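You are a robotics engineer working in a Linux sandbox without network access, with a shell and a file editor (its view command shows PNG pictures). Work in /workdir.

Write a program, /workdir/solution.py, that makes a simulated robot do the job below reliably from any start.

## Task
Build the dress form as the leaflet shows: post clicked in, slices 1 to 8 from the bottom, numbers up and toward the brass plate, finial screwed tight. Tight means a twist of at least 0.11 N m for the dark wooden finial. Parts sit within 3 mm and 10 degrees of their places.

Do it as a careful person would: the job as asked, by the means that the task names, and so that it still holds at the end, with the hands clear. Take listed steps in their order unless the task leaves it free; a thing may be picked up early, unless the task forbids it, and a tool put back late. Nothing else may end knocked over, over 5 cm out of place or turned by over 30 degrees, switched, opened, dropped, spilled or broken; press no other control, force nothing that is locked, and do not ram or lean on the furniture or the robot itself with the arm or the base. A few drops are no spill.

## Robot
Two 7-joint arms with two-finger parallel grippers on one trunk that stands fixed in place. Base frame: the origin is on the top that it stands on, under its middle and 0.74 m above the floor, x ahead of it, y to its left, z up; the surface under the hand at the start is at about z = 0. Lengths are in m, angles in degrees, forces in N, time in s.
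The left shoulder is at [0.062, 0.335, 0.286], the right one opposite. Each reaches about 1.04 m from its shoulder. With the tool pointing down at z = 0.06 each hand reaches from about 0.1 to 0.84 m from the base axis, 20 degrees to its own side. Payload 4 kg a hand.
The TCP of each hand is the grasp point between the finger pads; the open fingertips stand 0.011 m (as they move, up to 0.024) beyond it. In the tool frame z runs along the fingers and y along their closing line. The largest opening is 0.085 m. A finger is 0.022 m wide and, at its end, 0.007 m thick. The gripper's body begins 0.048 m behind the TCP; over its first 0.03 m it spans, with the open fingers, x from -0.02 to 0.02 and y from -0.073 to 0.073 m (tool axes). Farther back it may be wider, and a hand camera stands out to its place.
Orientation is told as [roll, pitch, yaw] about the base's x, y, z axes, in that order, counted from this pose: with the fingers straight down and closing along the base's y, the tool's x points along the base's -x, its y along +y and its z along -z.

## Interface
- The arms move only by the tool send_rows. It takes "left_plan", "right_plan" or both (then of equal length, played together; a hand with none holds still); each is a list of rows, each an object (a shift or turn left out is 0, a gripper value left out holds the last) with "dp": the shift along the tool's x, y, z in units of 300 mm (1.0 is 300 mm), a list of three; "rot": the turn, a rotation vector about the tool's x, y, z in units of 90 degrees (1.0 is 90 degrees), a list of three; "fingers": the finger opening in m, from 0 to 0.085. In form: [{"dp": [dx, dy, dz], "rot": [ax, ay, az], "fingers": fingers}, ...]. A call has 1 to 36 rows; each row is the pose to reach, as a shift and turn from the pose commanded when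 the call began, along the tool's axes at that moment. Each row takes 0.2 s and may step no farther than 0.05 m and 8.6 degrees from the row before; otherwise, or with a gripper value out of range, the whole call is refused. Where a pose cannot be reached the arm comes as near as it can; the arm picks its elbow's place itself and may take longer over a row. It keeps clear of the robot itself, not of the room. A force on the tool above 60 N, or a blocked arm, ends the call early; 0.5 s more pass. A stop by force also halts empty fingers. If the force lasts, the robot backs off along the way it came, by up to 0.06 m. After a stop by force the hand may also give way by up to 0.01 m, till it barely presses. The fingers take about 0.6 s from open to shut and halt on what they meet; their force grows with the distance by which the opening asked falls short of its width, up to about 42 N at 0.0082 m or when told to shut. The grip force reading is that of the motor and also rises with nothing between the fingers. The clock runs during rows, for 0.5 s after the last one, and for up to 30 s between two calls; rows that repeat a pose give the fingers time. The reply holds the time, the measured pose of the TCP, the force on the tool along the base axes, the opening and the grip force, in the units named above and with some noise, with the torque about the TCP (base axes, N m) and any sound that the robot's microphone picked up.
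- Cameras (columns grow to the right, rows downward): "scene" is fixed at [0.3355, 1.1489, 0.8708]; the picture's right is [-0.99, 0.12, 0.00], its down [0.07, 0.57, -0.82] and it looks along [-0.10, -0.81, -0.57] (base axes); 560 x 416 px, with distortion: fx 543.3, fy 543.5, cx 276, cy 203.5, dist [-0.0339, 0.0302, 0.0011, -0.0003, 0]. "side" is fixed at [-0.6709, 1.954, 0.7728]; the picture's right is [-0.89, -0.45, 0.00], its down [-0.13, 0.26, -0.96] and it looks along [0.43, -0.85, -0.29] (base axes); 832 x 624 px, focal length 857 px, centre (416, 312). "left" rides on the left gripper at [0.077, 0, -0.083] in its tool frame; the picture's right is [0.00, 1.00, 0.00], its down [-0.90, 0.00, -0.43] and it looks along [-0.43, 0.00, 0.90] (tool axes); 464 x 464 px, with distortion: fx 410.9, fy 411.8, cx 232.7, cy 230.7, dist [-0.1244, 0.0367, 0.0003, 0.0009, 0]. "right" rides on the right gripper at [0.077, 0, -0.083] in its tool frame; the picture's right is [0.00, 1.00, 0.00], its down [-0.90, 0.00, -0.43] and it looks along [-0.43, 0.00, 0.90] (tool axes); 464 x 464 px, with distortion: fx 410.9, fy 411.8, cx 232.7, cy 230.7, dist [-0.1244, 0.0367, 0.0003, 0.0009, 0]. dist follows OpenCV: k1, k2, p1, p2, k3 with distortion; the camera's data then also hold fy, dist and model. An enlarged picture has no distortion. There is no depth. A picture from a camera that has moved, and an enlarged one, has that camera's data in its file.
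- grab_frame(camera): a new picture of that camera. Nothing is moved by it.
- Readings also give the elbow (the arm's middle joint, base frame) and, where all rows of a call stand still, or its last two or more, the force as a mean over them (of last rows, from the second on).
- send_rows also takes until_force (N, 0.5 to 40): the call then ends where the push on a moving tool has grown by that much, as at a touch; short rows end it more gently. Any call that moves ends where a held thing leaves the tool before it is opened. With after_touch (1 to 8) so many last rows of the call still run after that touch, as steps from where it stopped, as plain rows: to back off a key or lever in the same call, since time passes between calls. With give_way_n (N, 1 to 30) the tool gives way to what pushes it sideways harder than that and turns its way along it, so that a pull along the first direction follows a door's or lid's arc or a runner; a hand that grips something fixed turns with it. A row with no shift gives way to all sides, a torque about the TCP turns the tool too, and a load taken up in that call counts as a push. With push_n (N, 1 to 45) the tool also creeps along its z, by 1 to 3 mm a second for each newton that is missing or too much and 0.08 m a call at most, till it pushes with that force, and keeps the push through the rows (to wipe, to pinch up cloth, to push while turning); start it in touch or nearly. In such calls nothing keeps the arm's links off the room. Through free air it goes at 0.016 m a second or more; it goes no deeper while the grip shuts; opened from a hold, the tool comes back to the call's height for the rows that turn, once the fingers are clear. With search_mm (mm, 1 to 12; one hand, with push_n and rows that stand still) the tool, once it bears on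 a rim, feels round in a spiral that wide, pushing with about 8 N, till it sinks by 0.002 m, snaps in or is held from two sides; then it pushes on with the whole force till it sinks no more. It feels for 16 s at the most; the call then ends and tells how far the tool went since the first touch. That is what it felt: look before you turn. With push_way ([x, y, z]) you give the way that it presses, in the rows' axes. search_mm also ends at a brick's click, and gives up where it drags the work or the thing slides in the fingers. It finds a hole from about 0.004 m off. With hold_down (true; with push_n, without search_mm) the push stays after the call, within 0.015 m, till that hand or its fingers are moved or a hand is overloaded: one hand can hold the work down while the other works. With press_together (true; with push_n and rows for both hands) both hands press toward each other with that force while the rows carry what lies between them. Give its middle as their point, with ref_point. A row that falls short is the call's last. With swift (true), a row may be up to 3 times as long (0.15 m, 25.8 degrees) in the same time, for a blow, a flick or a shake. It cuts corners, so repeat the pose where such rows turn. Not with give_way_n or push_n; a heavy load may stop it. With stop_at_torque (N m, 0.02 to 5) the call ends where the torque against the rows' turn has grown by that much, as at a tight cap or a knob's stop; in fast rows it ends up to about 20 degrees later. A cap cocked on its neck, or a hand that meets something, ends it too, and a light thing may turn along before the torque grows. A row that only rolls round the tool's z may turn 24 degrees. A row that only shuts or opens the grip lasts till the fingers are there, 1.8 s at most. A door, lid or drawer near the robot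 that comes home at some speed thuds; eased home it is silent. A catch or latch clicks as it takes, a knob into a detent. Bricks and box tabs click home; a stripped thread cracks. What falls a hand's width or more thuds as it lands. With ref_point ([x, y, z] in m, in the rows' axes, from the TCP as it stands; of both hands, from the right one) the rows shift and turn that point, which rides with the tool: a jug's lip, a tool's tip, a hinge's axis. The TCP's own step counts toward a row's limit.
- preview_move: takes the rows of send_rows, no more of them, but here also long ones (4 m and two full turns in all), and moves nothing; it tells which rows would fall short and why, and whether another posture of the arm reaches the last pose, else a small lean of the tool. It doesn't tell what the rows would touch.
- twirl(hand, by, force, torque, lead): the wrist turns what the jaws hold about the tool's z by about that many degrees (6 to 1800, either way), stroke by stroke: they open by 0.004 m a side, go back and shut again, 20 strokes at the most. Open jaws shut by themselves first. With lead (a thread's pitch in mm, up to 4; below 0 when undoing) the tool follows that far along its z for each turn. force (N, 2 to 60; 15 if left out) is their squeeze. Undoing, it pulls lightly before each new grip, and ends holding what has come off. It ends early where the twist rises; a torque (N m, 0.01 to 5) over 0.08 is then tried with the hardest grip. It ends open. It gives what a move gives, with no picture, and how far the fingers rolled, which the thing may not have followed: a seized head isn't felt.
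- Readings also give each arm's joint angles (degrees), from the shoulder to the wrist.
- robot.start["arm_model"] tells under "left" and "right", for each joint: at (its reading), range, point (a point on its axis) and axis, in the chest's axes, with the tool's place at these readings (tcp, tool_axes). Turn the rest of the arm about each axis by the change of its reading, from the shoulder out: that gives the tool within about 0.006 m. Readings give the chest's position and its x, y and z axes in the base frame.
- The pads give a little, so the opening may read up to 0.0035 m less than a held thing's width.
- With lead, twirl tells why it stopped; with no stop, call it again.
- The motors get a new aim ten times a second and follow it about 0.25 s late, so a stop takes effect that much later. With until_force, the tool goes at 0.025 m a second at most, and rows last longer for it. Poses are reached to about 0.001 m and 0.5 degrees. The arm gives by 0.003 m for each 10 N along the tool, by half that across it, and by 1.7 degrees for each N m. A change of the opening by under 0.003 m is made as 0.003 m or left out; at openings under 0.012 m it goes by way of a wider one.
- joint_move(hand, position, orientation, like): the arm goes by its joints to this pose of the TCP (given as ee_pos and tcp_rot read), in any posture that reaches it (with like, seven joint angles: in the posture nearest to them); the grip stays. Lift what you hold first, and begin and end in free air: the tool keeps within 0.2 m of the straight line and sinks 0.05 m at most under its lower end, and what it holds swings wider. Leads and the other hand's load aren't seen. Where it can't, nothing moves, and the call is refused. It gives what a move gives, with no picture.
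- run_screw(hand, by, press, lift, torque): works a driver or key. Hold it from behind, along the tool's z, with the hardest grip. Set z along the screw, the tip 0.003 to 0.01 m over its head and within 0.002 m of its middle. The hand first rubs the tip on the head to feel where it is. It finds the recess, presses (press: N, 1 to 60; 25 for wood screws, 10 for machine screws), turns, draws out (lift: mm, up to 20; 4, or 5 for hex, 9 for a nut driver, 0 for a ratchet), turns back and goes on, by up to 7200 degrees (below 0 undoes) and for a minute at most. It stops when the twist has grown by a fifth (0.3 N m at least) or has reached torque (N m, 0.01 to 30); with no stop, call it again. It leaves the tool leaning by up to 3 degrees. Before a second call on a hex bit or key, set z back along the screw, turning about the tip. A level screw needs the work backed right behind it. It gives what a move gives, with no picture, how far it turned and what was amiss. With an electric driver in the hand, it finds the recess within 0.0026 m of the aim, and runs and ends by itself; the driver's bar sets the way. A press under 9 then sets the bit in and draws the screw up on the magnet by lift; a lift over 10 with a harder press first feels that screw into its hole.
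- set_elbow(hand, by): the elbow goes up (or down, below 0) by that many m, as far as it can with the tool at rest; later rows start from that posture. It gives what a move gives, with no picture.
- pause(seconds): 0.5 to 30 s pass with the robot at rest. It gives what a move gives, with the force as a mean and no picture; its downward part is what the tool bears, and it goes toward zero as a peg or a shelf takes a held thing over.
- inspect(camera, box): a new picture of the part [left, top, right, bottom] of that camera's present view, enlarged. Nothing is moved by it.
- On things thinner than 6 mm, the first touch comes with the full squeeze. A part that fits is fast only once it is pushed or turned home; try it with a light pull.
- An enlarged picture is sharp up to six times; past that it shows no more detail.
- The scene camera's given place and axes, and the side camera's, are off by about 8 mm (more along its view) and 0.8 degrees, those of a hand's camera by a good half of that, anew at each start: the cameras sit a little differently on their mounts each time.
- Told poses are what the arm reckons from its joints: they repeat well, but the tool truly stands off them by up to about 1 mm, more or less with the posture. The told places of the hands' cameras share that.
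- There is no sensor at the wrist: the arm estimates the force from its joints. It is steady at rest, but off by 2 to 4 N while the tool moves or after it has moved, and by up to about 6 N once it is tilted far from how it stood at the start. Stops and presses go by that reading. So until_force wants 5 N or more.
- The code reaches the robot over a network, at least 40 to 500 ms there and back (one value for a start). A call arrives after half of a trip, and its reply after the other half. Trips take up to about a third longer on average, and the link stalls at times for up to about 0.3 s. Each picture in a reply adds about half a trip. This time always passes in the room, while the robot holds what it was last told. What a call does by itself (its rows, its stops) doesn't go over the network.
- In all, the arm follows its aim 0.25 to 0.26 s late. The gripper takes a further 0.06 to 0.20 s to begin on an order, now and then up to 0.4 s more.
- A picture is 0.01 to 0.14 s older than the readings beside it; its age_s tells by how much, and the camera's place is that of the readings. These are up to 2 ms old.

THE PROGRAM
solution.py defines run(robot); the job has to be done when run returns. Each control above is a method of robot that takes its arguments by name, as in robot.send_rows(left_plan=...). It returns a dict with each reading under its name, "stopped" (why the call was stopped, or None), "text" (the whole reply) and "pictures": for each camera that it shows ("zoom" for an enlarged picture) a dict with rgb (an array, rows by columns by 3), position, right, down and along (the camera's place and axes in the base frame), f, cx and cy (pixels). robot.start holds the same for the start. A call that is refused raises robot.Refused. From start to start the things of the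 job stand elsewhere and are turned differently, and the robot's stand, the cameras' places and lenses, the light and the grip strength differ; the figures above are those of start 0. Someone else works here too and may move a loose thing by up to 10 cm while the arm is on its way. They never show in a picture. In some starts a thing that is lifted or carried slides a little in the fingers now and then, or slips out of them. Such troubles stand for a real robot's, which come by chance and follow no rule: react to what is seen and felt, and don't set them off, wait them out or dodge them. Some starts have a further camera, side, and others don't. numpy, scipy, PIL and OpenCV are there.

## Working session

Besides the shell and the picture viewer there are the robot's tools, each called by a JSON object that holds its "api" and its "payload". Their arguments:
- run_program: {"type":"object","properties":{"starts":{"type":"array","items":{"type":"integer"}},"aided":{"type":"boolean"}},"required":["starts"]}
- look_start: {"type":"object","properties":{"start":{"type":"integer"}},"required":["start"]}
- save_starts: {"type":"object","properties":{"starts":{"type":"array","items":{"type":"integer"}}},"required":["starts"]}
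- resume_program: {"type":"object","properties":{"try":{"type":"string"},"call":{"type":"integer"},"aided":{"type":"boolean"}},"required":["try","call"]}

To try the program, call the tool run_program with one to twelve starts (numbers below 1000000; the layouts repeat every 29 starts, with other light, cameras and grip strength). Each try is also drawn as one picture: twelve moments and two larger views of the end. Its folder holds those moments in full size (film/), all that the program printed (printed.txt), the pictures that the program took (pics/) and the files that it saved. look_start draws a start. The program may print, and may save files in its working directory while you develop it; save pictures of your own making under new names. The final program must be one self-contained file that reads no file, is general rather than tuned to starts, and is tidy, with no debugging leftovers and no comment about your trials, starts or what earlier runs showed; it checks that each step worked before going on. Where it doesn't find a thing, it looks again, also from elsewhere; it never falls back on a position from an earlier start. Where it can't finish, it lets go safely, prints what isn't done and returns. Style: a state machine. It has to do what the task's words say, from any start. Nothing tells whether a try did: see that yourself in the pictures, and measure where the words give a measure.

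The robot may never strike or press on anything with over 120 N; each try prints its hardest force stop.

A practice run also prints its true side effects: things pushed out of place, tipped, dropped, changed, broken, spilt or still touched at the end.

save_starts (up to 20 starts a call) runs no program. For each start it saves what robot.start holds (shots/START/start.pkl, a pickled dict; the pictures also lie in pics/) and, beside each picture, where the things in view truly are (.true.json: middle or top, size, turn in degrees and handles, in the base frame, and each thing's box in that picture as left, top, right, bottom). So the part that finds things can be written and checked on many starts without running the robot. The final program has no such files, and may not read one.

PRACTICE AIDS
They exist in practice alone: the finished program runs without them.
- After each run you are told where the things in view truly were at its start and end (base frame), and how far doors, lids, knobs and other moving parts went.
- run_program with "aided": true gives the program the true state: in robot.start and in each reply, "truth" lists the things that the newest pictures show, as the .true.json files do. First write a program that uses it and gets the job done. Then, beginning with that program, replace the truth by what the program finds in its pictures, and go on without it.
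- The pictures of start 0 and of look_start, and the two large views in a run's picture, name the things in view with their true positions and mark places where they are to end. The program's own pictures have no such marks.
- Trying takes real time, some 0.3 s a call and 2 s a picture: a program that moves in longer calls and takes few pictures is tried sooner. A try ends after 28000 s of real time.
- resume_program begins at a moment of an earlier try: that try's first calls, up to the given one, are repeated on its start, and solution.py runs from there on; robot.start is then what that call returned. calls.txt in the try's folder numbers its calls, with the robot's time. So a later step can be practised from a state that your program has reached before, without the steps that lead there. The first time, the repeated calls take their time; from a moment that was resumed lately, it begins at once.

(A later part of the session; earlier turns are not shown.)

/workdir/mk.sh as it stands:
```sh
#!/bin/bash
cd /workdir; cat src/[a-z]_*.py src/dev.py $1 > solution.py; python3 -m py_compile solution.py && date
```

```bash
cd /workdir && cat src/g_finding.py
```

```text
# --------------------------------------------------------------------------------------------------------------
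# Recognising the parts
# --------------------------------------------------------------------------------------------------------------

LEAFLET_WIDTH = 0.42
BOARD_SIDE, BOARD_HEIGHT = 0.26, 0.008


def silhouette(picture, body, scale=1.0, size=None, offset=(0, 0)):
    """The body's filled outline in the picture, or in a scaled and shifted copy of that size."""
    rings = np.int32(16 * (picture.project(apply(body.pose, body.shape.rings))[0] * scale + offset).clip(-999, 999))
    mask = np.zeros(size or picture.open_view.shape, np.uint8)
    for pair in zip(rings, rings[1:]):
        cv2.fillConvexPoly(mask, cv2.convexHull(np.vstack(pair)), 1, shift=4)
    return mask


def sphere_axes(count):
    heights = np.linspace(1, -1, count)
    ways = np.sqrt(1 - heights ** 2)[:, None] * direction(137.5 * np.arange(count)) + heights[:, None] * Z
    return np.array([axes_along(way) for way in ways])


def filled(mask):
    return ndimage.binary_fill_holes(mask).astype(np.float32)


class Sighting:
    """A coarse copy of a picture's coloured patches about a spot, to try outlines against."""

    def __init__(self, picture, spot, colour):
        self.picture = picture
        pixel, depth = picture.project(spot)
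        self.scale = depth / picture.focal / (1.2 * MM)
        patches = cv2.GaussianBlur(filled(picture.colours[colour]), (0, 0), 0.4 / self.scale)
        self.offset = 64 - pixel * self.scale
        warp = np.column_stack([self.scale * np.eye(2), self.offset])
        self.patches = cv2.warpAffine(patches, warp, (129, 129))

    def best_place(self, body):
        """How well the body's outline can cover a patch, and the ray to its middle when it does."""
        pixel = self.picture.project(body.middle)[0]
        half = min(int(np.linalg.norm(body.shape.half[[0, 2]]) / (1.2 * MM)) + 5, 52)
        inside = silhouette(self.picture, body, self.scale, (2 * half + 1,) * 2, half - pixel * self.scale)
        kernel = 1.8 * inside - 0.8 * cv2.dilate(inside, np.ones((7, 7)))
        window = self.patches[52 - half:77 + half, 52 - half:77 + half]
        scores = cv2.matchTemplate(window, kernel.astype(np.float32), cv2.TM_CCORR) / max(inside.sum(), 1)
        _, score, _, corner = cv2.minMaxLoc(scores)
        return score, self.picture.rays((np.array(corner) + 52 - self.offset) / self.scale)


def resting(shape, axes, spot, floor):
    """A body with these axes whose middle is over the spot and whose lowest point is at the floor's height."""
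    lowest = ((shape.rings - shape.middle) @ axes[2]).min()
    return Body(shape, pose(axes, np.append(spot[:2], floor - lowest) - axes @ shape.middle))


def guesses(shape, attitudes, spot, sightings):
    """The shape in each attitude, placed where it covers the patches best, with that score; the best first."""
    rated = []
    for axes in attitudes:
        body = resting(shape, axes, spot, 0.004)
        scores, rays = zip(*(sighting.best_place(body) for sighting in sightings))
        middle = meeting_point([sighting.picture.frame[:3, 3] for sighting in sightings], rays, body.middle)
        body.pose = shifted(body.pose, middle - body.middle)
        rated.append((np.mean(scores), body))
    return sorted(rated, key=lambda entry: -entry[0])


def number_shown(name, body, pictures):
    """How well the slice's own number is seen where it belongs: a correlation."""
    number = int(name[-1])
    size = 0.68 if number == 8 else 1.0
    across, down = np.meshgrid(np.arange(8) - 3.5, np.arange(13) + 0.5)
    cells = apply(body.pose, np.stack([size * across, -6.1 - size * down, np.full_like(down, 18)], axis=2) * MM)
    wanted, best = DIGITS[number - 1] - DIGITS[number - 1].mean(), 0.0
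    for picture in pictures:
        ink = -np.log(sample(picture.rgb, picture.project(cells)[0])[..., 0] + 10)
        if picture.shows(cells).all():
            best = max(best, (wanted * ink).mean() / (wanted.std() * np.hypot(ink.std(), 0.08)))
    return best


def likeness(name, body, pictures):
    """How sure it is that the fitted body is this part, by its edges, its colour and its number."""
    masks = [(silhouette(picture, body) & picture.open_view > 0, picture.colours) for picture in pictures]
    own = sum((inside & colours[COLOURS[name]]).sum() for inside, colours in masks)
    share = own / (sum(inside.sum() for inside, _ in masks) + 1)
    marked = 1.0
    if name.startswith('slice'):
        marked = 0.6 if body.tilt > 90 else min(1.0, 0.2 + number_shown(name, body, pictures))
    return body.match * min(1.0, 0.5 + share) * marked


def attitudes_of(name):
    if name in ROUND:
        return sphere_axes(120)[:60 if name in REVERSIBLE else None]
    upright = turn(Z, np.arange(0, 360, 15))
    return upright[:12] if name == 'holder' else np.concatenate([upright, upright @ turn(Y, 180)])


def recognise(spot, pictures, names):
    """Which of the named parts the pictures show at the spot: (likeness, name, body)."""
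    sightings = [Sighting(picture, spot, 'warm') for picture in pictures]
    tries = [(cover, name, body) for name in names
             for cover, body in guesses(SHAPES[name], attitudes_of(name), spot, sightings)[:8]]
    least = max(cover for cover, _, _ in tries) - 0.25
    rated = [(likeness(name, fit(body, pictures), pictures), name, body) for cover, name, body in tries if cover > least]
    return max(rated, key=lambda entry: entry[0])


def patch_middles(picture, mask, least_radius):
    """The middles of a mask's patches on the table, with their radii; patches that touch are told apart."""
    depth = cv2.distanceTransform(mask.astype(np.uint8), cv2.DIST_L2, 5)
    middles = []
    while depth.max() > 1.2:
        _, radius, _, pixel = cv2.minMaxLoc(depth)
        crest = ndimage.label(depth > 0.8 * radius)[0]
        crest = crest == crest[pixel[::-1]]
        inner = np.array(ndimage.center_of_mass(crest)[::-1])
        spot = picture.on_level(inner if mask[int(inner[1]), int(inner[0])] else pixel, 0.02)
        size = radius * picture.project(spot)[1] / picture.focal
        if size < least_radius:
            break
        middles.append((spot, size))
        depth[cv2.distanceTransform(np.uint8(~crest), cv2.DIST_L2, 5) < 1.3 * radius + 2] = 0
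    return middles


def find_foot(picture):
    """The foot, where the picture shows a black disc of its size with a brass plate on it."""
    table = picture.level(PLATE[2])
    for spot, radius in patch_middles(picture, filled(picture.colours['black']) > 0, 0.035):
        body = guesses(SHAPES['foot'], [np.eye(3)], spot, [Sighting(picture, spot, 'black')])[0][1]
        away = np.linalg.norm(table[..., :2] - body.middle[:2], axis=2)
        plate = picture.colours['warm'] & (away > 0.032) & (away < 0.048)
        if radius < 0.075 and plate.sum() > 20:
            axes = turn(Z, heading(np.median(table[plate], axis=0) - body.middle) - heading(PLATE))
            body = fit(resting(body.shape, axes, body.middle, 0), [picture], (0.03, 0.03, 0.01, 1, 1, 30))
            if body.match > 0.6:
                return body
    return None


def calibrate(foot, pictures):
    """Fit the foot and the camera's place on its mount together. Tells whether all the pictures then agree."""
    for picture in pictures:
        alone = guesses(foot.shape, [foot.pose[:3, :3]], foot.middle, [Sighting(picture, foot.middle, 'black')])[0][1]
        fit(alone, [picture], (0.03, 0.03, 0.03, 1, 1, 30))
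        picture.jitter = inverse(picture.frame) @ foot.pose @ inverse(alone.pose) @ picture.frame
    fit(foot, pictures, LEVEL, (2, 2, 1.4, 1, 0.7, 0.5, 0.4, 0.4), calibrate=pictures[0].camera)
    apart = [fit(Body(foot.shape, foot.pose), [picture]) for picture in pictures]
    return all(body.match > 0.5 and np.linalg.norm(body.middle - foot.middle) < 3 * MM for body in apart)


def post_lines(picture, searched):
    """Likely places and directions of a lying post in the searched part of a picture: two long edges close together,
    colourless between them, and a collar near one end."""
    cell, size = 1.25 * MM, 600
    light = np.log(picture.rgb.mean(axis=2) + 12)
    plain = np.float32(searched & ~picture.colours['warm'] & ~picture.colours['green'])
    middle = picture.on_level(picture.centre, 0.014)
    corners = size * np.array([(0, 0), (1, 0), (1, 1), (0, 1)], np.float32)
    found = []
    for angle in np.arange(0, 180, 1.5):
        frame = pose(turn(Z, angle), middle)
        spots = apply(frame, cell * np.pad(corners - size / 2, ((0, 0), (0, 1))))
        warp = cv2.getPerspectiveTransform(np.float32(picture.project(spots)[0]), corners)
        level, free = (cv2.warpPerspective(image, warp, (size, size)) for image in (light, plain))
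        along = np.abs(cv2.blur(cv2.Sobel(level, -1, 0, 1), (9, 1)))
        across = np.abs(cv2.blur(cv2.Sobel(level, -1, 1, 0), (1, 3)))
        lines, flanks = cv2.blur(along / (along + 0.2), (150, 1)), cv2.blur(across / (across + 0.2), (5, 3))
        bar = np.max([np.minimum(np.roll(lines, half, 0), np.roll(lines, -half, 0)) for half in (3, 4, 5, 6)], axis=0)
        bar *= cv2.blur(free, (170, 3)) ** 2
        collar = np.minimum(np.roll(flanks, 9, 0), np.roll(flanks, -9, 0))
        for way in (1, -1):
            _, score, _, pixel = cv2.minMaxLoc(bar * (0.05 + np.roll(collar, 78 * way, 1)))
            found.append((score, apply(frame, np.append(cell * (np.array(pixel) - size / 2), 0)), way * frame[:3, 0]))
    best = []
    for score, spot, way in sorted(found, key=lambda entry: -entry[0]):
        if len(best) < 4 and score > 0.03 and all(np.linalg.norm(spot - s) > 0.008 or way @ w < 0.99 for s, w in best):
            best.append((spot, way))
    return best


def ends_match(frame, pictures, covers, reach):
    """How well the post's collar and tip show where a post at this pose has them; its bar matches any two lines."""
    covers = [Body(SHAPES['post'], frame), *covers]
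    return float(np.prod([fit(Body(end, frame), pictures, FIXED, (reach,), covers).match + 0.05
                          for end in (COLLAR, POST_TIP)]) ** 0.5)


def fit_lying_post(spot, way, pictures, covers):
    """The post along that line, slid, swapped end for end and rolled till it matches best: (likeness, body)."""
    shape, play = SHAPES['post'], (0.03, 0.03, 0.002, 30, 30, 30)

    def laid(middle, axis, roll=0):
        axes = axes_along(axis * (1, 1, 0) - 0.05 * Z, Z) @ turn(Z, roll)
        return Body(shape, pose(axes, middle - axes @ shape.middle))

    bar = fit(laid(spot, way), pictures, play, covers=covers)
    way = bar.pose[:3, 2]
    slid = [laid(bar.middle + shift * way, end * way) for shift in np.arange(-0.06, 0.06, 0.003) for end in (1, -1)]
    best = max(slid, key=lambda body: ends_match(body.pose, pictures, [], 1.5))
    rolled = [fit(laid(best.middle, best.pose[:3, 2], roll), pictures, play, covers=covers) for roll in (0, 45, 90, 135)]
    return max(((body.match * ends_match(body.pose, pictures, covers, 0.6), body) for body in rolled),
               key=lambda entry: entry[0])


def find_leaflet(pictures):
    """The leaflet as a solid, from the print that two pictures of its face have in common."""
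    detector = cv2.SIFT_create(contrastThreshold=0.02)
    (keys_a, marks_a), (keys_b, marks_b) = (
        detector.detectAndCompute(np.uint8(p.rgb.mean(axis=2)), p.open_view) for p in pictures)
    if min(len(keys_a), len(keys_b)) < 30:
        return None
    eyes, points = [picture.frame[:3, 3] for picture in pictures], []
    for pair in cv2.BFMatcher(crossCheck=True).match(marks_a, marks_b):
        a, b = pictures[0].rays(keys_a[pair.queryIdx].pt), pictures[1].rays(keys_b[pair.trainIdx].pt)
        (far, _, gap), *_ = np.linalg.lstsq(np.column_stack([a, -b, unit(np.cross(a, b))]), eyes[1] - eyes[0])
        if abs(gap) < 2.5 * MM and far > 0.2:
            points.append(eyes[0] + far * a)
    points = np.array([point for point in points if point[2] > 0.015]).reshape(-1, 3)
    if len(points) < 30:
        return None
    planes = points[np.random.default_rng(0).integers(len(points), size=(300, 3))]
    normals = unit(np.cross(planes[:, 1] - planes[:, 0], planes[:, 2] - planes[:, 0]))
    near = np.abs(points @ normals.T - (planes[:, 0] * normals).sum(axis=1)) < 3 * MM
    face = points[near[:, (near.sum(axis=0) * normals.any(axis=1)).argmax()]]
    if len(face) < 25:
        return None
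    middle = face.mean(axis=0)
    normal = np.linalg.svd(face - middle, full_matrices=False)[2][2]
    axes = axes_along(normal * np.sign(normal[2]), Z)
    sideways = (face - middle) @ axes[:, 1]
    foot_line = middle - axes[:, 0] * middle[2] / axes[2, 0] + axes[:, 1] * (sideways.min() + sideways.max()) / 2
    width = LEAFLET_WIDTH / 2 + max(0.004, (LEAFLET_WIDTH - np.ptp(sideways)) / 2 - 0.01)
    return Solid(pose(axes, foot_line + axes @ (0.16, 0, -0.1)), (0.17, width, 0.1))


def find_boards(picture):
    """The green boards that the picture shows whole."""
    labels, count = ndimage.label(cv2.morphologyEx(np.uint8(picture.colours['green']), cv2.MORPH_CLOSE, np.ones((13, 13))))
    boards = []
    for label in np.flatnonzero(np.bincount(labels.ravel())[1:] > 3000) + 1:
        points = picture.on_level(np.argwhere(labels == label)[:, ::-1], BOARD_HEIGHT)
        middle, sides, angle = cv2.minAreaRect(np.float32(points[:, :2]))
        if np.abs(np.array(sides) - BOARD_SIDE).max() < 0.015:
            boards.append(Solid(pose(turn(Z, angle), (*middle, 0)), (*np.array(sides) / 2, BOARD_HEIGHT)))
    return boards
```

```bash
cd /workdir && cat src/h_table.py src/i_looking.py src/dev.py exp2.py
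```

```text
# --------------------------------------------------------------------------------------------------------------
# What is known of the table
# --------------------------------------------------------------------------------------------------------------

ROOM = [barrier((0, 0, 0), Z), barrier((0.73, 0, 0), -X)]
ELBOW_ROOM = 0.68
SEARCHED_SIDEWAYS = 0.6
TALLEST = 0.27
SURE = 0.42


class Table:
    """The form as far as it is built, the loose things about it, and the places that have not been seen yet."""

    def __init__(self):
        self.foot, self.built, self.loose = None, [], {}
        self.leaflet, self.boards, self.clutter = None, [], []
        self.unseen = {'all': barrier((0, 0, TALLEST), Z)}
        self.middle = 0.06

    def seat(self, name):
        return self.foot.pose @ pose(place=(0, 0, SEATS[name]))

    @property
    def form(self):
        return [self.foot] + [Body(SHAPES[name], self.seat(name)) for name in self.built] if self.foot else []

    def bodies(self, without=None):
        return self.form + [body for name, body in self.loose.items() if name != without]

    def solids(self, without=None):
        solids = [*ROOM, barrier((0, self.middle - ELBOW_ROOM, 0), Y), *self.unseen.values(), *self.boards, *self.clutter]
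        solids += [self.leaflet] if self.leaflet else []
        return solids + [solid for body in self.bodies(without) for solid in body.solids]

    def missing(self):
        return [name for name in SEATS if name not in self.built and name not in self.loose]

    def searched(self, picture):
        """The pixels that show the work area, and not the leaflet, the form or the robot."""
        points = picture.level(0.015)
        area = (np.abs(points[..., 1] - self.middle) < SEARCHED_SIDEWAYS) & (np.abs(points[..., 0] - 0.41) < 0.3)
        for height in np.arange(0.012, TALLEST, 0.02):
            area[area] = distances(picture.level(height)[area], [self.leaflet]) > 0
        return area & (picture.open_view > 0) & ~covered(picture, self.form, 3)

    def unexplained(self, picture, margin):
        """The wooden or brass patches of a picture that no known body accounts for."""
        patches = filled(picture.colours['warm'] & self.searched(picture)) > 0
        return patches & ~covered(picture, self.loose.values(), margin)

    def forget_moved(self, picture):
        """Drop the loose things that the picture should show but does not."""
        for name, body in list(self.loose.items()):
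            if picture.shows(apply(body.pose, body.shape.rings)).mean() > 0.9:
                found = fit(Body(body.shape, body.pose), [picture], (0.01, 0.01, 0.001, 3, 3, 30), (2, 1.5, 1, 1),
                            self.bodies(name))
                if found.match < 0.5 or np.linalg.norm(found.middle - body.middle) > 2.5 * MM:
                    del self.loose[name]

    def note_boards(self, picture):
        for board in find_boards(picture):
            self.boards = [old for old in self.boards if np.linalg.norm(old.frame[:3, 3] - board.frame[:3, 3]) > 0.15]
            self.boards.append(board)

    def note_parts(self, spots, pictures):
        """Recognise the thing at each spot in its close pictures."""
        for spot, close in zip(spots, pictures):
            names = [name for name in COLOURS if name not in self.built and name not in self.loose]
            close = [picture for picture in close if picture.shows(spot)]
            if names and close and distances(spot, [s for body in self.loose.values() for s in body.solids]) > 0:
                sureness, name, body = recognise(spot, close, names)
                if sureness > SURE:
                    self.loose[name] = body

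    def note_clutter(self, picture):
        """Whatever else shows counts as an obstacle: a low one if it is as thin as a peg."""
        self.clutter = [solid for solid in self.clutter if not picture.shows(solid.frame[:3, 3])]
        for spot, radius in patch_middles(picture, self.unexplained(picture, 2), 1.7 * MM):
            height, radius = (0.017, radius + 2 * MM) if radius < 5 * MM else (0.04, 1.8 * radius)
            self.clutter.append(rod(spot * (1, 1, 0), np.append(spot[:2], height), radius))


def covered(picture, bodies, margin):
    mask = np.zeros_like(picture.open_view)
    for body in bodies:
        mask |= silhouette(picture, body)
    return cv2.dilate(mask, np.ones((2 * margin + 1,) * 2)) > 0


# --------------------------------------------------------------------------------------------------------------
# The two arms over the table, and how they look at it
# --------------------------------------------------------------------------------------------------------------

LOOK_DOWN = hand_axes(180, CAMERA_LEAN)
SURVEY_HEIGHT = 0.55


class Crew:
    """Both arms; one works while the other waits high up."""

    def __init__(self, robot):
        link = Link(robot)
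        self.left, self.right = self.arms = Arm(link, 'left'), Arm(link, 'right')
        self.table = Table()

    def other(self, arm):
        return self.right if arm is self.left else self.left

    def obstacles(self, arm, without=None):
        other = self.other(arm)
        return self.table.solids(without) + other.kinematics.solids(other.joints)

    def park(self, arm):
        if not arm.parked:
            place = arm.kinematics.shoulder + (0.28, 0.07 * arm.side, 0.38)
            arm.travel([[pose(hand_axes(180, 55) @ turn(Z, roll), place)] for roll in (0, 180)], self.obstacles(arm))
            arm.parked = True

    def travel(self, arm, paths):
        self.park(self.other(arm))
        return arm.travel(paths, self.obstacles(arm))

    def look_at(self, arm, point, distance, attitudes):
        self.travel(arm, [[arm.camera.viewpoint(point, distance, axes)] for axes in attitudes])

    def look_from(self, arm, point, distance, azimuth=0, slant=0):
        """Bring the camera to look at the point from that azimuth and slant off the vertical."""
        swing = turn(direction(azimuth + 90), slant)
        self.look_at(arm, point, distance, [swing @ turn(Z, roll) @ LOOK_DOWN for roll in (0, -30, 30, -60, 60)])

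    def find_foot(self, arm):
        """Look down from one place after another till the foot shows."""
        known = [self.table.foot.middle[:2]] if self.table.foot else []
        for x, y in known + [(0.32, -0.08), (0.28, -0.22), (0.28, 0.08), (0.4, -0.08), (0.3, 0.25), (0.3, -0.35)]:
            self.look_at(arm, np.array([x, y, 0]), SURVEY_HEIGHT, [LOOK_DOWN])
            picture = arm.camera.shoot()
            arm.camera.balance(picture)
            foot = find_foot(picture)
            if foot:
                return resting(foot.shape, turn(Z, heading(foot.pose[:3, 0])), foot.middle, 0)
        raise Trouble('the foot was not found')

    def calibrate(self, arm):
        """Find how the camera sits on its mount, from pictures of the foot from several sides."""
        table, camera = self.table, arm.camera
        foot = self.find_foot(arm)
        if not table.foot:
            table.middle = foot.middle[1]
            table.unseen = {'left': Solid(pose(place=(0.4, table.middle + 0.66, 0)), (0.25, 0.5, TALLEST)),
                            'right': Solid(pose(place=(0.4, table.middle - 0.66, 0)), (0.25, 0.5, TALLEST)),
                            'leaflet': Solid(pose(place=(0.68, table.middle, 0)), (0.2, 0.3, TALLEST)),
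                            'middle': barrier((0, 0, 0.05), Z)}
        table.foot, pictures = foot, [camera.shoot(foot.middle, 0.08)]
        for azimuth, lean, distance in ((0, 0, 0.28), (90, 10, 0.3), (90, 45, 0.26), (165, 20, 0.24), (0, 25, 0.2)):
            attitudes = [hand_axes(180 - arm.side * azimuth + spare, lean) for spare in (0, -15, 15)]
            with suppress(NoWay):
                self.look_at(arm, foot.middle, distance, attitudes)
                pictures.append(camera.shoot(foot.middle, 0.08))
        if len(pictures) < 4 or not calibrate(foot, pictures):
            raise Trouble(f'the {arm.name} camera could not be calibrated')
        arm.calibrated = True

    def find_leaflet(self, arm):
        for spread, slant in ((0.11, 12), (0.07, 22), (0.15, 5)):
            pictures = []
            for side in (arm.side, -arm.side):
                axes = turn(X, -side * 100 * spread) @ turn(Y, -slant) @ LOOK_DOWN
                self.look_at(arm, np.array([0.55, self.table.middle, 0.08]), 0.54, [axes])
                pictures.append(arm.camera.shoot())
            self.table.leaflet = find_leaflet(pictures)
            if self.table.leaflet:
                del self.table.unseen['leaflet']
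                return
        raise Trouble('the leaflet was not found')

    def survey(self, arm, point, azimuth):
        """Look at the table about a point, from above and then aslant, and bring what is known of it up to date."""
        table, camera = self.table, arm.camera
        point = np.append(point[:2], 0)
        self.look_from(arm, point, SURVEY_HEIGHT)
        above = camera.shoot()
        table.note_boards(above)
        table.forget_moved(above)
        spots = [spot for spot, _ in patch_middles(above, table.unexplained(above, 1), 8 * MM)]
        lines = post_lines(above, table.searched(above)) if 'post' in table.missing() else []
        close = [[camera.shoot(spot, 0.065)] for spot in spots]
        if spots or lines:
            self.look_from(arm, point, SURVEY_HEIGHT - 0.05, azimuth, 28)
            aslant = camera.shoot()
            for spot, pictures in zip(spots, close):
                pictures += [camera.shoot(spot, 0.065)] if aslant.shows(spot) else []
            table.note_parts(spots, close)
            if 'post' in table.missing():
                self.note_post(camera, lines + post_lines(aslant, table.searched(aslant)), [above, aslant])
        table.note_clutter(above)

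    def note_post(self, camera, lines, pictures):
        """Try the post standing in its holder and lying along each of the lines; confirm the best by its ends."""
        table, covers = self.table, self.table.bodies()
        rated = [fit_lying_post(spot, way, pictures, covers) for spot, way in lines]
        if 'holder' in table.loose:
            standing = Body(SHAPES['post'], table.loose['holder'].pose @ pose(place=(0, 0, TENON_IN_HOLDER)))
            fit(standing, pictures, covers=covers)
            rated.append((standing.match * ends_match(standing.pose, pictures, covers, 0.6), standing))
        for _, body in sorted(rated, key=lambda entry: -entry[0])[:2]:
            ends = [camera.shoot(apply(body.pose, (0, 0, along)), 0.05) for along in (0.035, 0.205)]
            fit(body, pictures + ends, covers=covers)
            if body.match * ends_match(body.pose, ends, covers, 0.6) > 0.3:
                table.loose['post'] = body
                return


import pickle, time, os
np.set_printoptions(precision=4, suppress=True, linewidth=200)
_LOG=[None]
def log(*a):
    if _LOG[0] is None: _LOG[0]=open('log.txt','w')
    print(*a,file=_LOG[0],flush=True)
class Spy:
    def __init__(s, robot):
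        s.r = robot; s.start = robot.start; s.Refused = robot.Refused; s.n = 0; s.p = 0
        s.f = open('log.pkl', 'wb'); pickle.dump(('start', {}, robot.start), s.f)
    def note(s, *a):
        pickle.dump(('note', {}, a), s.f); s.f.flush()
    def __getattr__(s, name):
        def call(**k):
            try: r = getattr(s.r, name)(**k)
            except s.Refused as e:
                log('   REFUSED', name, e); pickle.dump(('refused', k, {'text': str(e)}), s.f); raise
            s.n += 1
            q = r
            if name == 'inspect':
                z = r['pictures']['zoom']
                q = {**r, 'pictures': {'zoom': {**z, 'rgb': cv2.imencode('.png', np.asarray(z['rgb']))[1]}}}
            pickle.dump((name, k, q), s.f); s.f.flush()
            if 'left_ee_pos' in r:
                h = k.get('hand') or ('left' if 'left_plan' in k else 'right')
                extra = [l for l in r['text'].split('\n') if l and not l.startswith(('t:', 'left_', 'right_', 'chest')) and 'joints allow' not in l]
                o = {a: b for a, b in k.items() if a not in ('hand', 'left_plan', 'right_plan', 'position', 'orientation', 'like')}
                if 'like' in k: o = 'dq %.0f' % np.abs(np.array(k['like']) - r[h + '_joint angles']).max()
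                log('  ', s.n, name[:5], h[0], r['t'], r[h + '_ee_pos'], r[h + '_tcp_rot'], 'F', r[h + '_force'], 'w', r[h + '_width'], r[h + '_grasp_force'], 'q', [int(x) for x in r[h + '_joint angles']], o or '', extra or '')
            else:
                log('  ', s.n, name, k['camera'][0], k['box'], 'pic', s.p); s.p += 1
            return r
        return call
def run(robot):
    robot=Spy(robot); crew=Crew(robot); table=crew.table
    for arm in (crew.right,crew.left):
        crew.calibrate(arm); log('cal',arm.camera.correction[:3,3],rotation_vector(arm.camera.correction[:3,:3]),table.foot.pose[:3,3])
        if not table.leaflet: crew.find_leaflet(arm); log('leaflet',apply(table.leaflet.frame,(-.16,0,.1)),table.leaflet.half)
        crew.survey(arm,np.array([0.37,table.middle+0.24*arm.side]),-40*arm.side)
        del table.unseen[arm.name]
        log('missing',table.missing())
    print('missing',table.missing())
```

```bash
cd /workdir && cat mock.py t10.py lab.py sheet.py; ls runs shots my | head -120
```

```text
"""Kinematic stand-in for the robot, for checking plans offline."""
import pickle, numpy as np, copy
def load(f):
    out=[]
    with open(f,'rb') as h:
        while True:
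            try: out.append(pickle.load(h))
            except EOFError: return out
def truth(start):
    import glob,json
    th={}
    for f in glob.glob(f'/workdir/shots/{start}/pics/*.true.json'):
        for t in json.load(open(f))['things']: th[(t['name'],tuple(t['centre']))]=t
    return list(th.values())
class Mock:
    class Refused(Exception): pass
    def __init__(s,G,start):
        s.G=G; s.start=pickle.load(open(f'/workdir/shots/{start}/start.pkl','rb'))
        s.start['truth']=truth(start)
        st=s.start; chest=G['pose'](np.array(st['chest axes']).T,st['chest position'])
        s.K={h:G['Kinematics'](st['arm_model'][h],chest) for h in('left','right')}
        s.q={h:np.array(st[h+'_joint angles']) for h in s.K}; s.w={h:0.085 for h in s.K}; s.t=0
        s.T={h:s.K[h].forward(s.q[h][None])[0][0] for h in s.K}
    def ik(s,h,T,q):
        G=s.G
        for _ in range(12):
            F,P,A=(v[0] for v in s.K[h].forward(q[None]))
            e=np.r_[T[:3,3]-F[:3,3],np.radians(G['rotation_vector'](T[:3,:3]@F[:3,:3].T))]
            J=np.vstack([np.cross(A,F[:3,3]-P).T,A.T])
            q=q+np.degrees(J.T@np.linalg.solve(J@J.T+1e-5*np.eye(6),e))
            q=np.clip(q,*s.K[h].limits.T)
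            if np.abs(e).max()<1e-5: break
        return q,np.abs(e).max()<2e-3
    def reply(s,text=''):
        G=s.G; r={'t':round(s.t,1),'stopped':None,'text':text,'pictures':{}}
        for h in s.K:
            T=s.T[h]
            r.update({h+'_ee_pos':T[:3,3].round(4).tolist(),h+'_tcp_rot':G['Rotation'].from_matrix(T[:3,:3]@G['TOOL_DOWN']).as_euler('xyz',degrees=True).round(1).tolist(),
              h+'_joint angles':s.q[h].round(1).tolist(),h+'_width':s.w[h],h+'_grasp_force':0,h+'_force':[0,0,0],h+'_torque':[0,0,0]})
        return r
    def joint_move(s,hand,position,orientation,like):
        G=s.G; T=G['pose'](G['Rotation'].from_euler('xyz',orientation,degrees=True).as_matrix()@G['TOOL_DOWN'],position)
        q,ok=s.ik(hand,T,np.array(like))
        if not ok: raise s.Refused('no ik')
        s.t+=0.85+np.abs(q-s.q[hand]).max()/19.6; s.q[hand]=q; s.T[hand]=T
        return s.reply()
    def send_rows(s,left_plan=None,right_plan=None,**k):
        G=s.G; h='left' if left_plan else 'right'; T0=s.T[h]
        for row in left_plan or right_plan:
            T=T0@G['pose'](G['from_rotation_vector'](np.array(row.get('rot',[0,0,0]))*90),np.array(row.get('dp',[0,0,0]))*0.3)
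            q,ok=s.ik(h,T,s.q[h]); s.t+=0.2
            if not ok: return s.reply('out of reach')
            s.q[h]=q; s.T[h]=T; s.w[h]=row.get('fingers',s.w[h])
        s.t+=0.5
        return s.reply()
    def inspect(s,camera,box): return {'pictures':{'zoom':s.start['pictures'][camera]},'text':''}
if __name__=='__main__':
    import sys,runpy,os,io,contextlib
    G=runpy.run_path('/workdir/solution.py'); os.chdir('/tmp')
    for st in sys.argv[1:]:
        m=Mock(G,int(st))
        if len(sys.argv)>2:
            with contextlib.redirect_stdout(io.StringIO()): G['run'](m)
        else: G['run'](m)
        print(st,'t',m.t)
import runpy,mock,numpy as np,sys,os,time
G=runpy.run_path('/workdir/solution.py'); os.chdir('/tmp'); g=G['run'].__globals__
for st in map(int,sys.argv[1:]):
    m=mock.Mock(G,st); T=m.start['truth']; f=[t for t in T if 'foot' in t['name']][0]
    g['find_foot']=lambda p: G['Body'](G['SHAPES']['foot'],G['pose'](place=f['centre'][:2]+[0]))
    n=[]
    g['calibrate']=lambda f,p: n.append(len(p)) or True
    g['find_leaflet']=lambda p: G['Solid'](G['pose'](G['axes_along']((-.863,0,.505),G['Z']),(0.52+.081+.086,f['centre'][1],.088)),(.17,.22,.1))
    g['patch_middles']=lambda *a: []
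    g['post_lines']=lambda *a: [(np.array([.4,0,0]),G['X'])]
    g['Crew'].note_post=lambda *a: None
    t0=time.time()
    try: G['run'](m)
    except G['Trouble'] as e: print('TROUBLE',e)
    print(st,n,'t',round(m.t),'cpu',round(time.time()-t0))
"""Offline helpers: load the sources and logged pictures."""
import glob, types, pickle, mock, cv2, numpy as np
exec(compile(''.join(open(f).read() for f in sorted(glob.glob('/workdir/src/[a-z]_*.py'))),'src_all','exec'))
np.set_printoptions(precision=4, suppress=True, linewidth=200)
from sheet import sheet
def logged(path):
    L=mock.load(path+'/log.pkl'); start=L[0][2]
    link=Link(types.SimpleNamespace(start=start)); arms={h:Arm(link,h) for h in('left','right')}
    out=[]; tag=None
    for i,(n,k,r) in enumerate(L):
        if n=='note': tag=r[0]
        elif n=='inspect':
            a=arms[k['camera']]; p=Picture(r['pictures']['zoom'],a.camera,a.opening); p.tag=tag; p.raw=np.asarray(r['pictures']['zoom']['rgb']); p.n=len(out); out.append(p)
        elif 'left_ee_pos' in r: link.readings=r
    return start,arms,out
def draw(p,bodies,gain=1.3,scale=2):
    im=np.clip(getattr(p,'raw',p.rgb)[...,::-1]*float(gain),0,255).astype('uint8'); im=cv2.resize(im,None,fx=scale,fy=scale,interpolation=cv2.INTER_CUBIC)
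    for b in bodies:
        idx,w=visible_edges(p,b,[o for o in bodies if o is not b])
        if len(idx)==0: continue
        nm,off,m=find_edges(p,b,idx,0.4*MM); px=p.project(apply(b.pose,b.shape.points[idx]))[0]
        for q,mm in zip(px,m): cv2.circle(im,np.int32(np.round((q+0.5)*scale-0.5)),2,(0,255,0) if mm>0.4 else (0,0,255),-1)
    return im
def tune(make,par,groups,reaches,calibrate=False,sigma=3.0,play=FREE,fixed=()):
    """groups: list of (body,[pictures]); joint Gauss-Newton on shape parameters, poses marginalised."""
    names=[n for n in par if n not in fixed]; par=dict(par)
    for reach in reaches:
        S=make(**par); D=[(make(**{**par,n:par[n]-1e-4}),) for n in names]
        D=[(d[0].points-S.points)/-1e-4 if len(d[0].points)==len(S.points) else None for d in D]
        if any(d is None for d in D):
            par={k:(v if k in fixed else v+np.random.uniform(-.01,.01)) for k,v in par.items()}; continue
        H=np.eye(len(names))/sigma**2; g=np.zeros(len(names))
        for body,pics in groups:
            body.shape=S; fit(body,pics,play,(max(reach,1),reach,reach))
            cams=list({p.camera for p in pics}) if calibrate else []
            N=6*(1+len(pics)+len(cams)); st=1/np.concatenate([play]+[JITTER]*len(pics)+[MOUNT]*len(cams))**2
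            R=[];E=[];M=[]
            for j,p in enumerate(pics):
                idx,w=visible_edges(p,body)
                if len(idx)<4: continue
                nm,off,m=find_edges(p,body,idx,reach*MM*1.3)
                rel=inverse(p.frame)@body.pose; loc=apply(rel,S.points[idx])
                pull=np.column_stack([nm,-(nm*loc[:,:2]).sum(1)/loc[:,2]]); bp=pull@rel[:3,:3]
                row=np.zeros((len(idx),N+len(names)))
                row[:,:6]=np.hstack([bp,np.radians(np.cross(S.points[idx],bp))])
                cj=-np.hstack([pull,np.radians(np.cross(loc,pull))]); row[:,6+6*j:12+6*j]=cj
                if calibrate: c=6*(1+len(pics)+cams.index(p.camera)); row[:,c:c+6]=cj
                for k,d in enumerate(D): row[:,N+k]=(d[idx]*bp).sum(1)
                R.append(row);E.append(off*loc[:,2]/p.focal);M.append(m*w)
            R=np.vstack(R);E=np.concatenate(E);M=np.concatenate(M)
            tr=M/(1+(E/(reach*MM))**2)/EDGE_NOISE**2
            A=(R.T*tr)@R; b=R.T@(tr*E); A[:N,:N]+=np.diag(st)
            K=np.linalg.solve(A[:N,:N],np.column_stack([A[:N,N:],b[:N]]))
            H+=A[N:,N:]-A[N:,:N]@K[:,:-1]; g+=b[N:]-A[N:,:N]@K[:,-1]
        step=np.linalg.solve(H,g); sd=np.sqrt(np.diag(np.linalg.inv(H)))
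        for n,s in zip(names,step): par[n]+=s
    print(' '.join(f'{n}={par[n]:.2f}({s:.2f})' for n,s in zip(names,sd)),'match',np.round([b.match for b,_ in groups],2))
    return par
def true_name(t,T):
    n=t['name']
    if 'slice' in n:
        key=(round(t['size'][0]*1000),round(t['size'][1]*1000))
        foot=[x for x in T if 'foot' in x['name']][0]
        if key==(90,58): return 'slice 2' if t['centre'][1]>foot['centre'][1] else 'slice 1'
        return 'slice %d'%{(80,52):3,(66,46):4,(78,56):5,(82,56):6,(92,54):7,(92,44):8}[key]
    for w in ('foot','sleeve','neck disc','neck','metal post','finial','leaflet'):
        if w in n: return {'neck disc':'disc','metal post':'post'}.get(w,w)
    return n

def data008():
    cal=pickle.load(open('/workdir/my/cal.pkl','rb')); D={}
    for st in cal:
        start,arms,P=logged(f'/workdir/runs/008_start{st}')
        for h,a in arms.items():
            a.camera.correction=cal[st][h]
            lg=np.log(np.vstack([p.rgb[:250].reshape(-1,3) for p in P if p.tag=='survey' and p.camera is a.camera])+2)
            a.camera.white=np.exp(np.median(lg-lg[:,1:2],axis=0)+np.median(lg[:,1]))
        for p in P: p.name=true_name(p.tag,start['truth']) if isinstance(p.tag,dict) else p.tag
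        D[st]=(start,P)
    return D
import cv2,numpy as np,glob,sys
def sheet(fs,out,cols=4,gain=1.3,size=464):
    ims=[]
    for f in fs:
        im=cv2.imread(f) if isinstance(f,str) else f
        im=np.clip(im*gain,0,255).astype('uint8')
        s=size/max(im.shape[:2]); im=cv2.resize(im,None,fx=s,fy=s,interpolation=cv2.INTER_AREA if s<1 else cv2.INTER_CUBIC)
        o=np.zeros((size,size,3),'uint8'); o[:im.shape[0],:im.shape[1]]=im[:size,:size]
        if isinstance(f,str): cv2.putText(o,f.split('/')[-1][:-4],(5,15),0,0.5,(0,255,255),1)
        ims.append(o)
    while len(ims)%cols: ims.append(ims[0]*0)
    cv2.imwrite(out,np.vstack([np.hstack(ims[i:i+cols]) for i in range(0,len(ims),cols)]))
if __name__=='__main__':
    d=glob.glob(f'runs/{sys.argv[1]}*')[0]
    fs=[f for f in sorted(glob.glob(d+'/pics/*.png')) if '/000_' not in f]
    a=int(sys.argv[2]) if len(sys.argv)>2 else 0; b=int(sys.argv[3]) if len(sys.argv)>3 else a+12
    print(len(fs))
    sheet(fs[a:b],'my/sheet.png',cols=int(sys.argv[4]) if len(sys.argv)>4 else 4,size=int(sys.argv[5]) if len(sys.argv)>5 else 400)
my:
cal.pkl
leaf.png
parts0.png
parts1.png
s1.png
s2.png
scenes0.png
sheet.png

runs:
002_start1
004_start0
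005_start0
006_start0
007_start1
007_start10
007_start11
007_start12
007_start2
007_start3
007_start4
007_start5
007_start6
007_start7
007_start8
007_start9
008_start1
008_start16
008_start17
008_start3
008_start8
008_start9

shots:
0
1
10
11
12
13
14
15
16
17
18
19
2
20
21
22
23
24
25
26
27
28
29
3
30
31
4
5
58
59
6
7
8
9
```

View /workdir/start0/pics/000_scene.png

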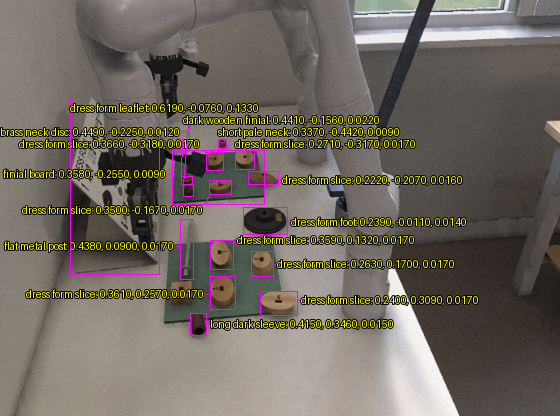

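View /workdir/my/leaf.png

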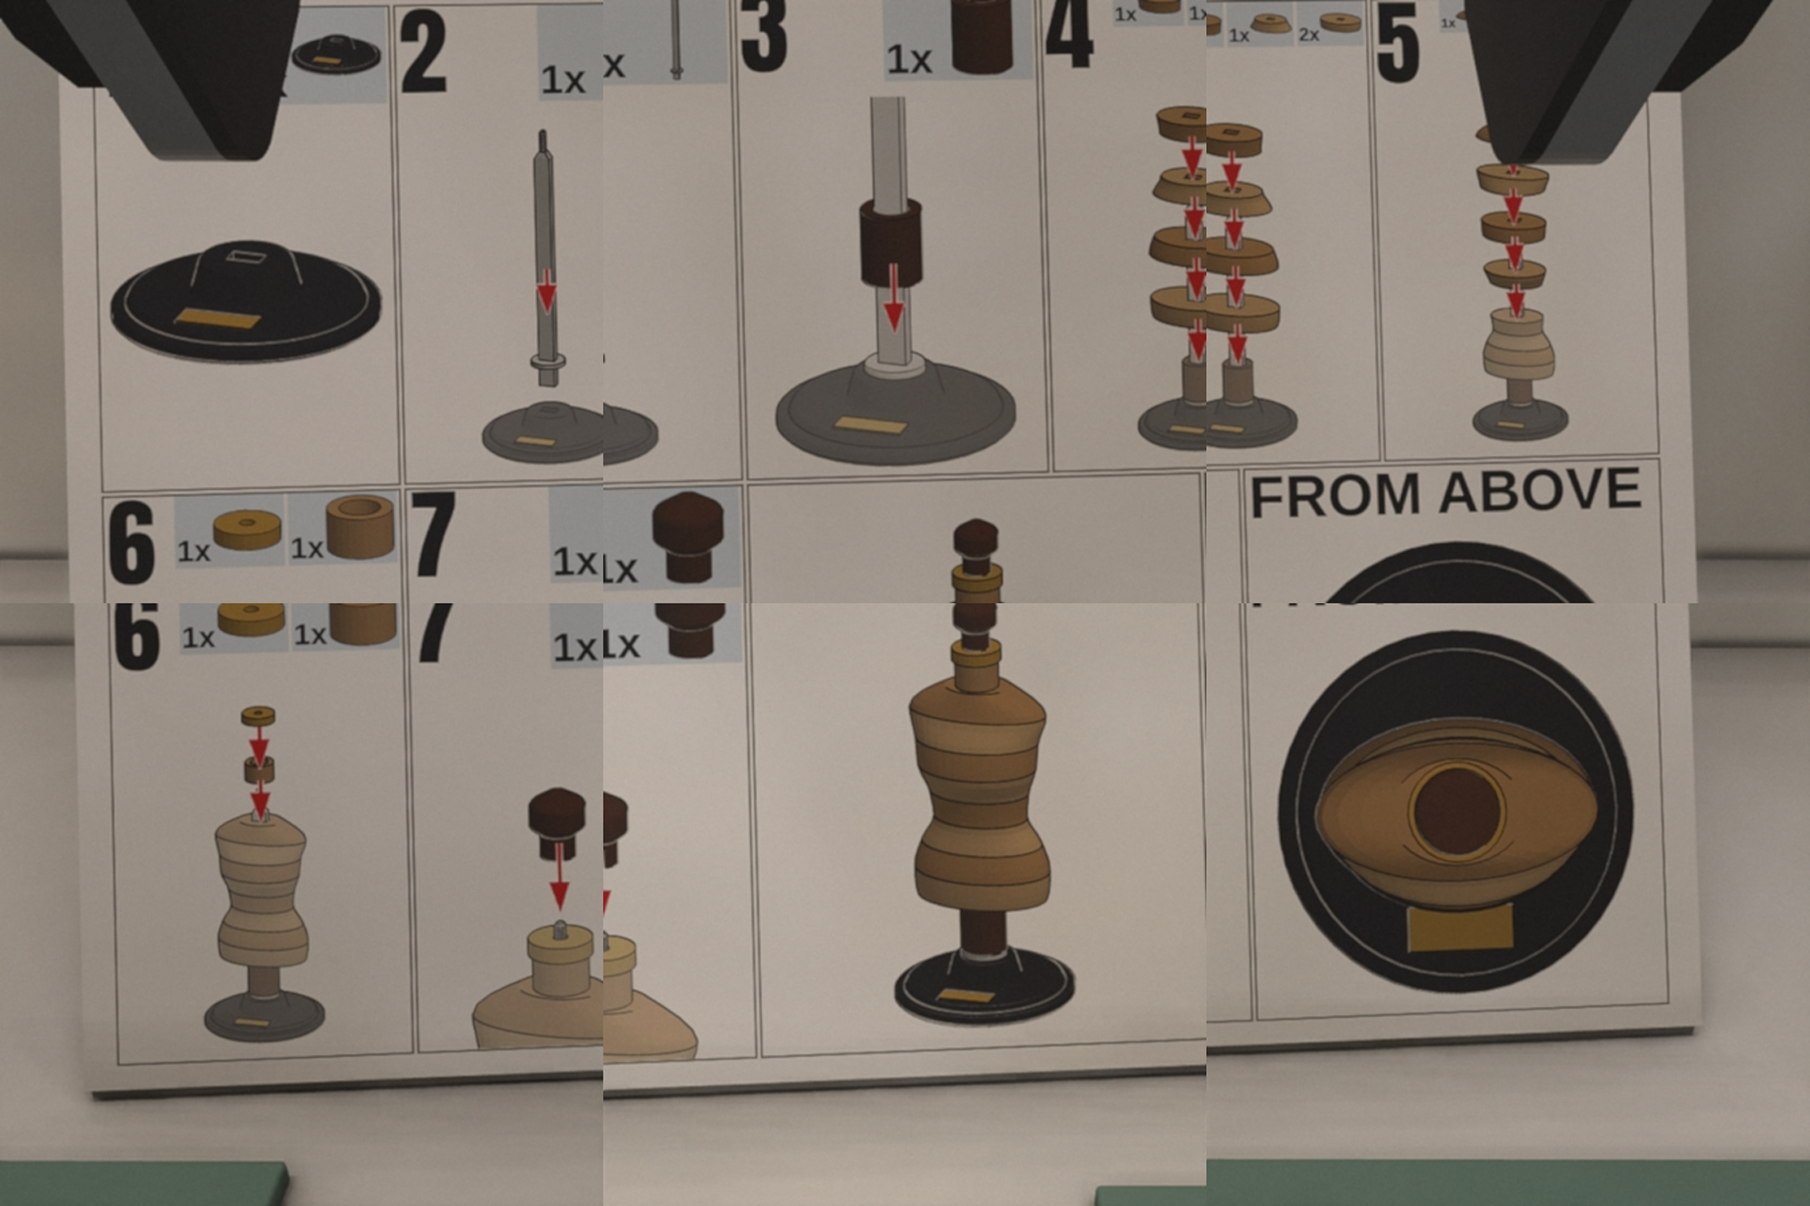

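```bash
cd /workdir && ./mk.sh exp2.py && python3 t10.py 3; cat /tmp/log.txt | cut -c1-220
```

```text
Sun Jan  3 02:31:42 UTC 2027
TROUBLE no clear way for the left arm
3 [4] t 52 cpu 1
   1 joint l 3.1 [0.4749, 0.3422, 0.4882] [-15.2, 16.3, 94.1] F [0, 0, 0] w 0.085 0 q [-28, 5, -14, 72, -16, 90, 95] dq 0 
   2 joint l 6.3 [0.34, 0.4, 0.6658] [0.0, 55.0, 180.0] F [0, 0, 0] w 0.085 0 q [-70, -25, 0, 81, -50, 95, 51] dq 0 
   3 joint r 10.9 [0.2854, -0.0794, 0.4432] [0.0, 25.6, 180.0] F [0, 0, 0] w 0.085 0 q [69, -6, 0, 93, 24, 84, -70] dq 0 
   4 inspect r [0, 0, 464, 464] pic 0
   5 inspect r [278, 173, 400, 296] pic 1
   6 joint r 14.4 [0.3581, -0.2308, 0.1847] [0.0, 0.0, 165.0] F [0, 0, 0] w 0.085 0 q [18, 10, 0, 120, 0, 49, -33] dq 0 
   7 inspect r [115, 113, 350, 348] pic 2
   8 joint r 17.4 [0.3682, -0.2005, 0.2498] [0.5, 10.8, -150.4] F [0, 0, 0] w 0.085 0 q [15, 0, -5, 118, -1, 50, 8] dq 0 
   9 joint r 21.1 [0.3194, -0.201, 0.2091] [0.0, 10.0, -105.0] F [0, 0, 0] w 0.085 0 q [17, 1, 0, 126, -11, 47, 65] dq 0 
   10 inspect r [123, 121, 342, 340] pic 3
   11 joint r 26.4 [0.3323, -0.2308, 0.1498] [-0.0, 20.0, -30.0] F [0, 0, 0] w 0.085 0 q [7, 22, 0, 116, -14, 58, 152] dq 0 
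   12 inspect r [96, 94, 370, 368] pic 4
cal [0. 0. 0.] [0. 0. 0.] [ 0.315 -0.22   0.   ]
   13 joint r 29.2 [0.3134, -0.1756, 0.2944] [0.7, 16.7, -56.3] F [0, 0, 0] w 0.085 0 q [6, 2, -8, 109, -16, 74, 114] dq 0 
   14 joint r 31.9 [0.4319, -0.2492, 0.352] [14.4, 12.8, -99.7] F [0, 0, 0] w 0.085 0 q [0, -2, -5, 104, -9, 61, 77] dq 0 
   15 joint r 36.5 [0.4262, -0.2988, 0.489] [-13.8, 36.8, 171.6] F [0, 0, 0] w 0.085 0 q [-5, -18, 0, 100, -13, 61, 4] dq 0 
   16 inspect r [0, 0, 464, 464] pic 5
   17 joint r 38.8 [0.4215, -0.231, 0.4606] [0.3, 28.1, -178.4] F [0, 0, 0] w 0.085 0 q [23, -10, 0, 94, 11, 70, -23] dq 0 
   18 joint r 41.2 [0.4262, -0.1399, 0.4887] [13.8, 36.8, -171.6] F [0, 0, 0] w 0.085 0 q [53, -2, 0, 88, 36, 79, -51] dq 0 
   19 inspect r [0, 0, 464, 464] pic 6
leaflet [ 0.5199 -0.22    0.0004] (0.17, 0.22, 0.1)
   20 joint r 44.5 [0.3533, -0.4298, 0.4432] [0.0, 25.6, 120.0] F [0, 0, 0] w 0.085 0 q [3, -11, 0, 97, 23, 83, -64] dq 0 
   21 inspect r [0, 0, 464, 464] pic 7
   22 joint r 47.0 [0.4829, -0.3228, 0.3524] [27.0, 13.7, 159.3] F [0, 0, 0] w 0.085 0 q [21, 18, 0, 83, 28, 88, -48] dq 0 
   23 inspect r [0, 0, 464, 464] pic 8
missing ['post', 'sleeve', 'slice 1', 'slice 2', 'slice 3', 'slice 4', 'slice 5', 'slice 6', 'slice 7', 'slice 8', 'neck', 'disc', 'finial']
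   24 joint r 52.5 [0.3402, -0.4, 0.6658] [-0.0, -55.0, 0.0] F [0, 0, 0] w 0.085 0 q [-70, -25, 0, 81, -50, 95, -128] dq 0 
```

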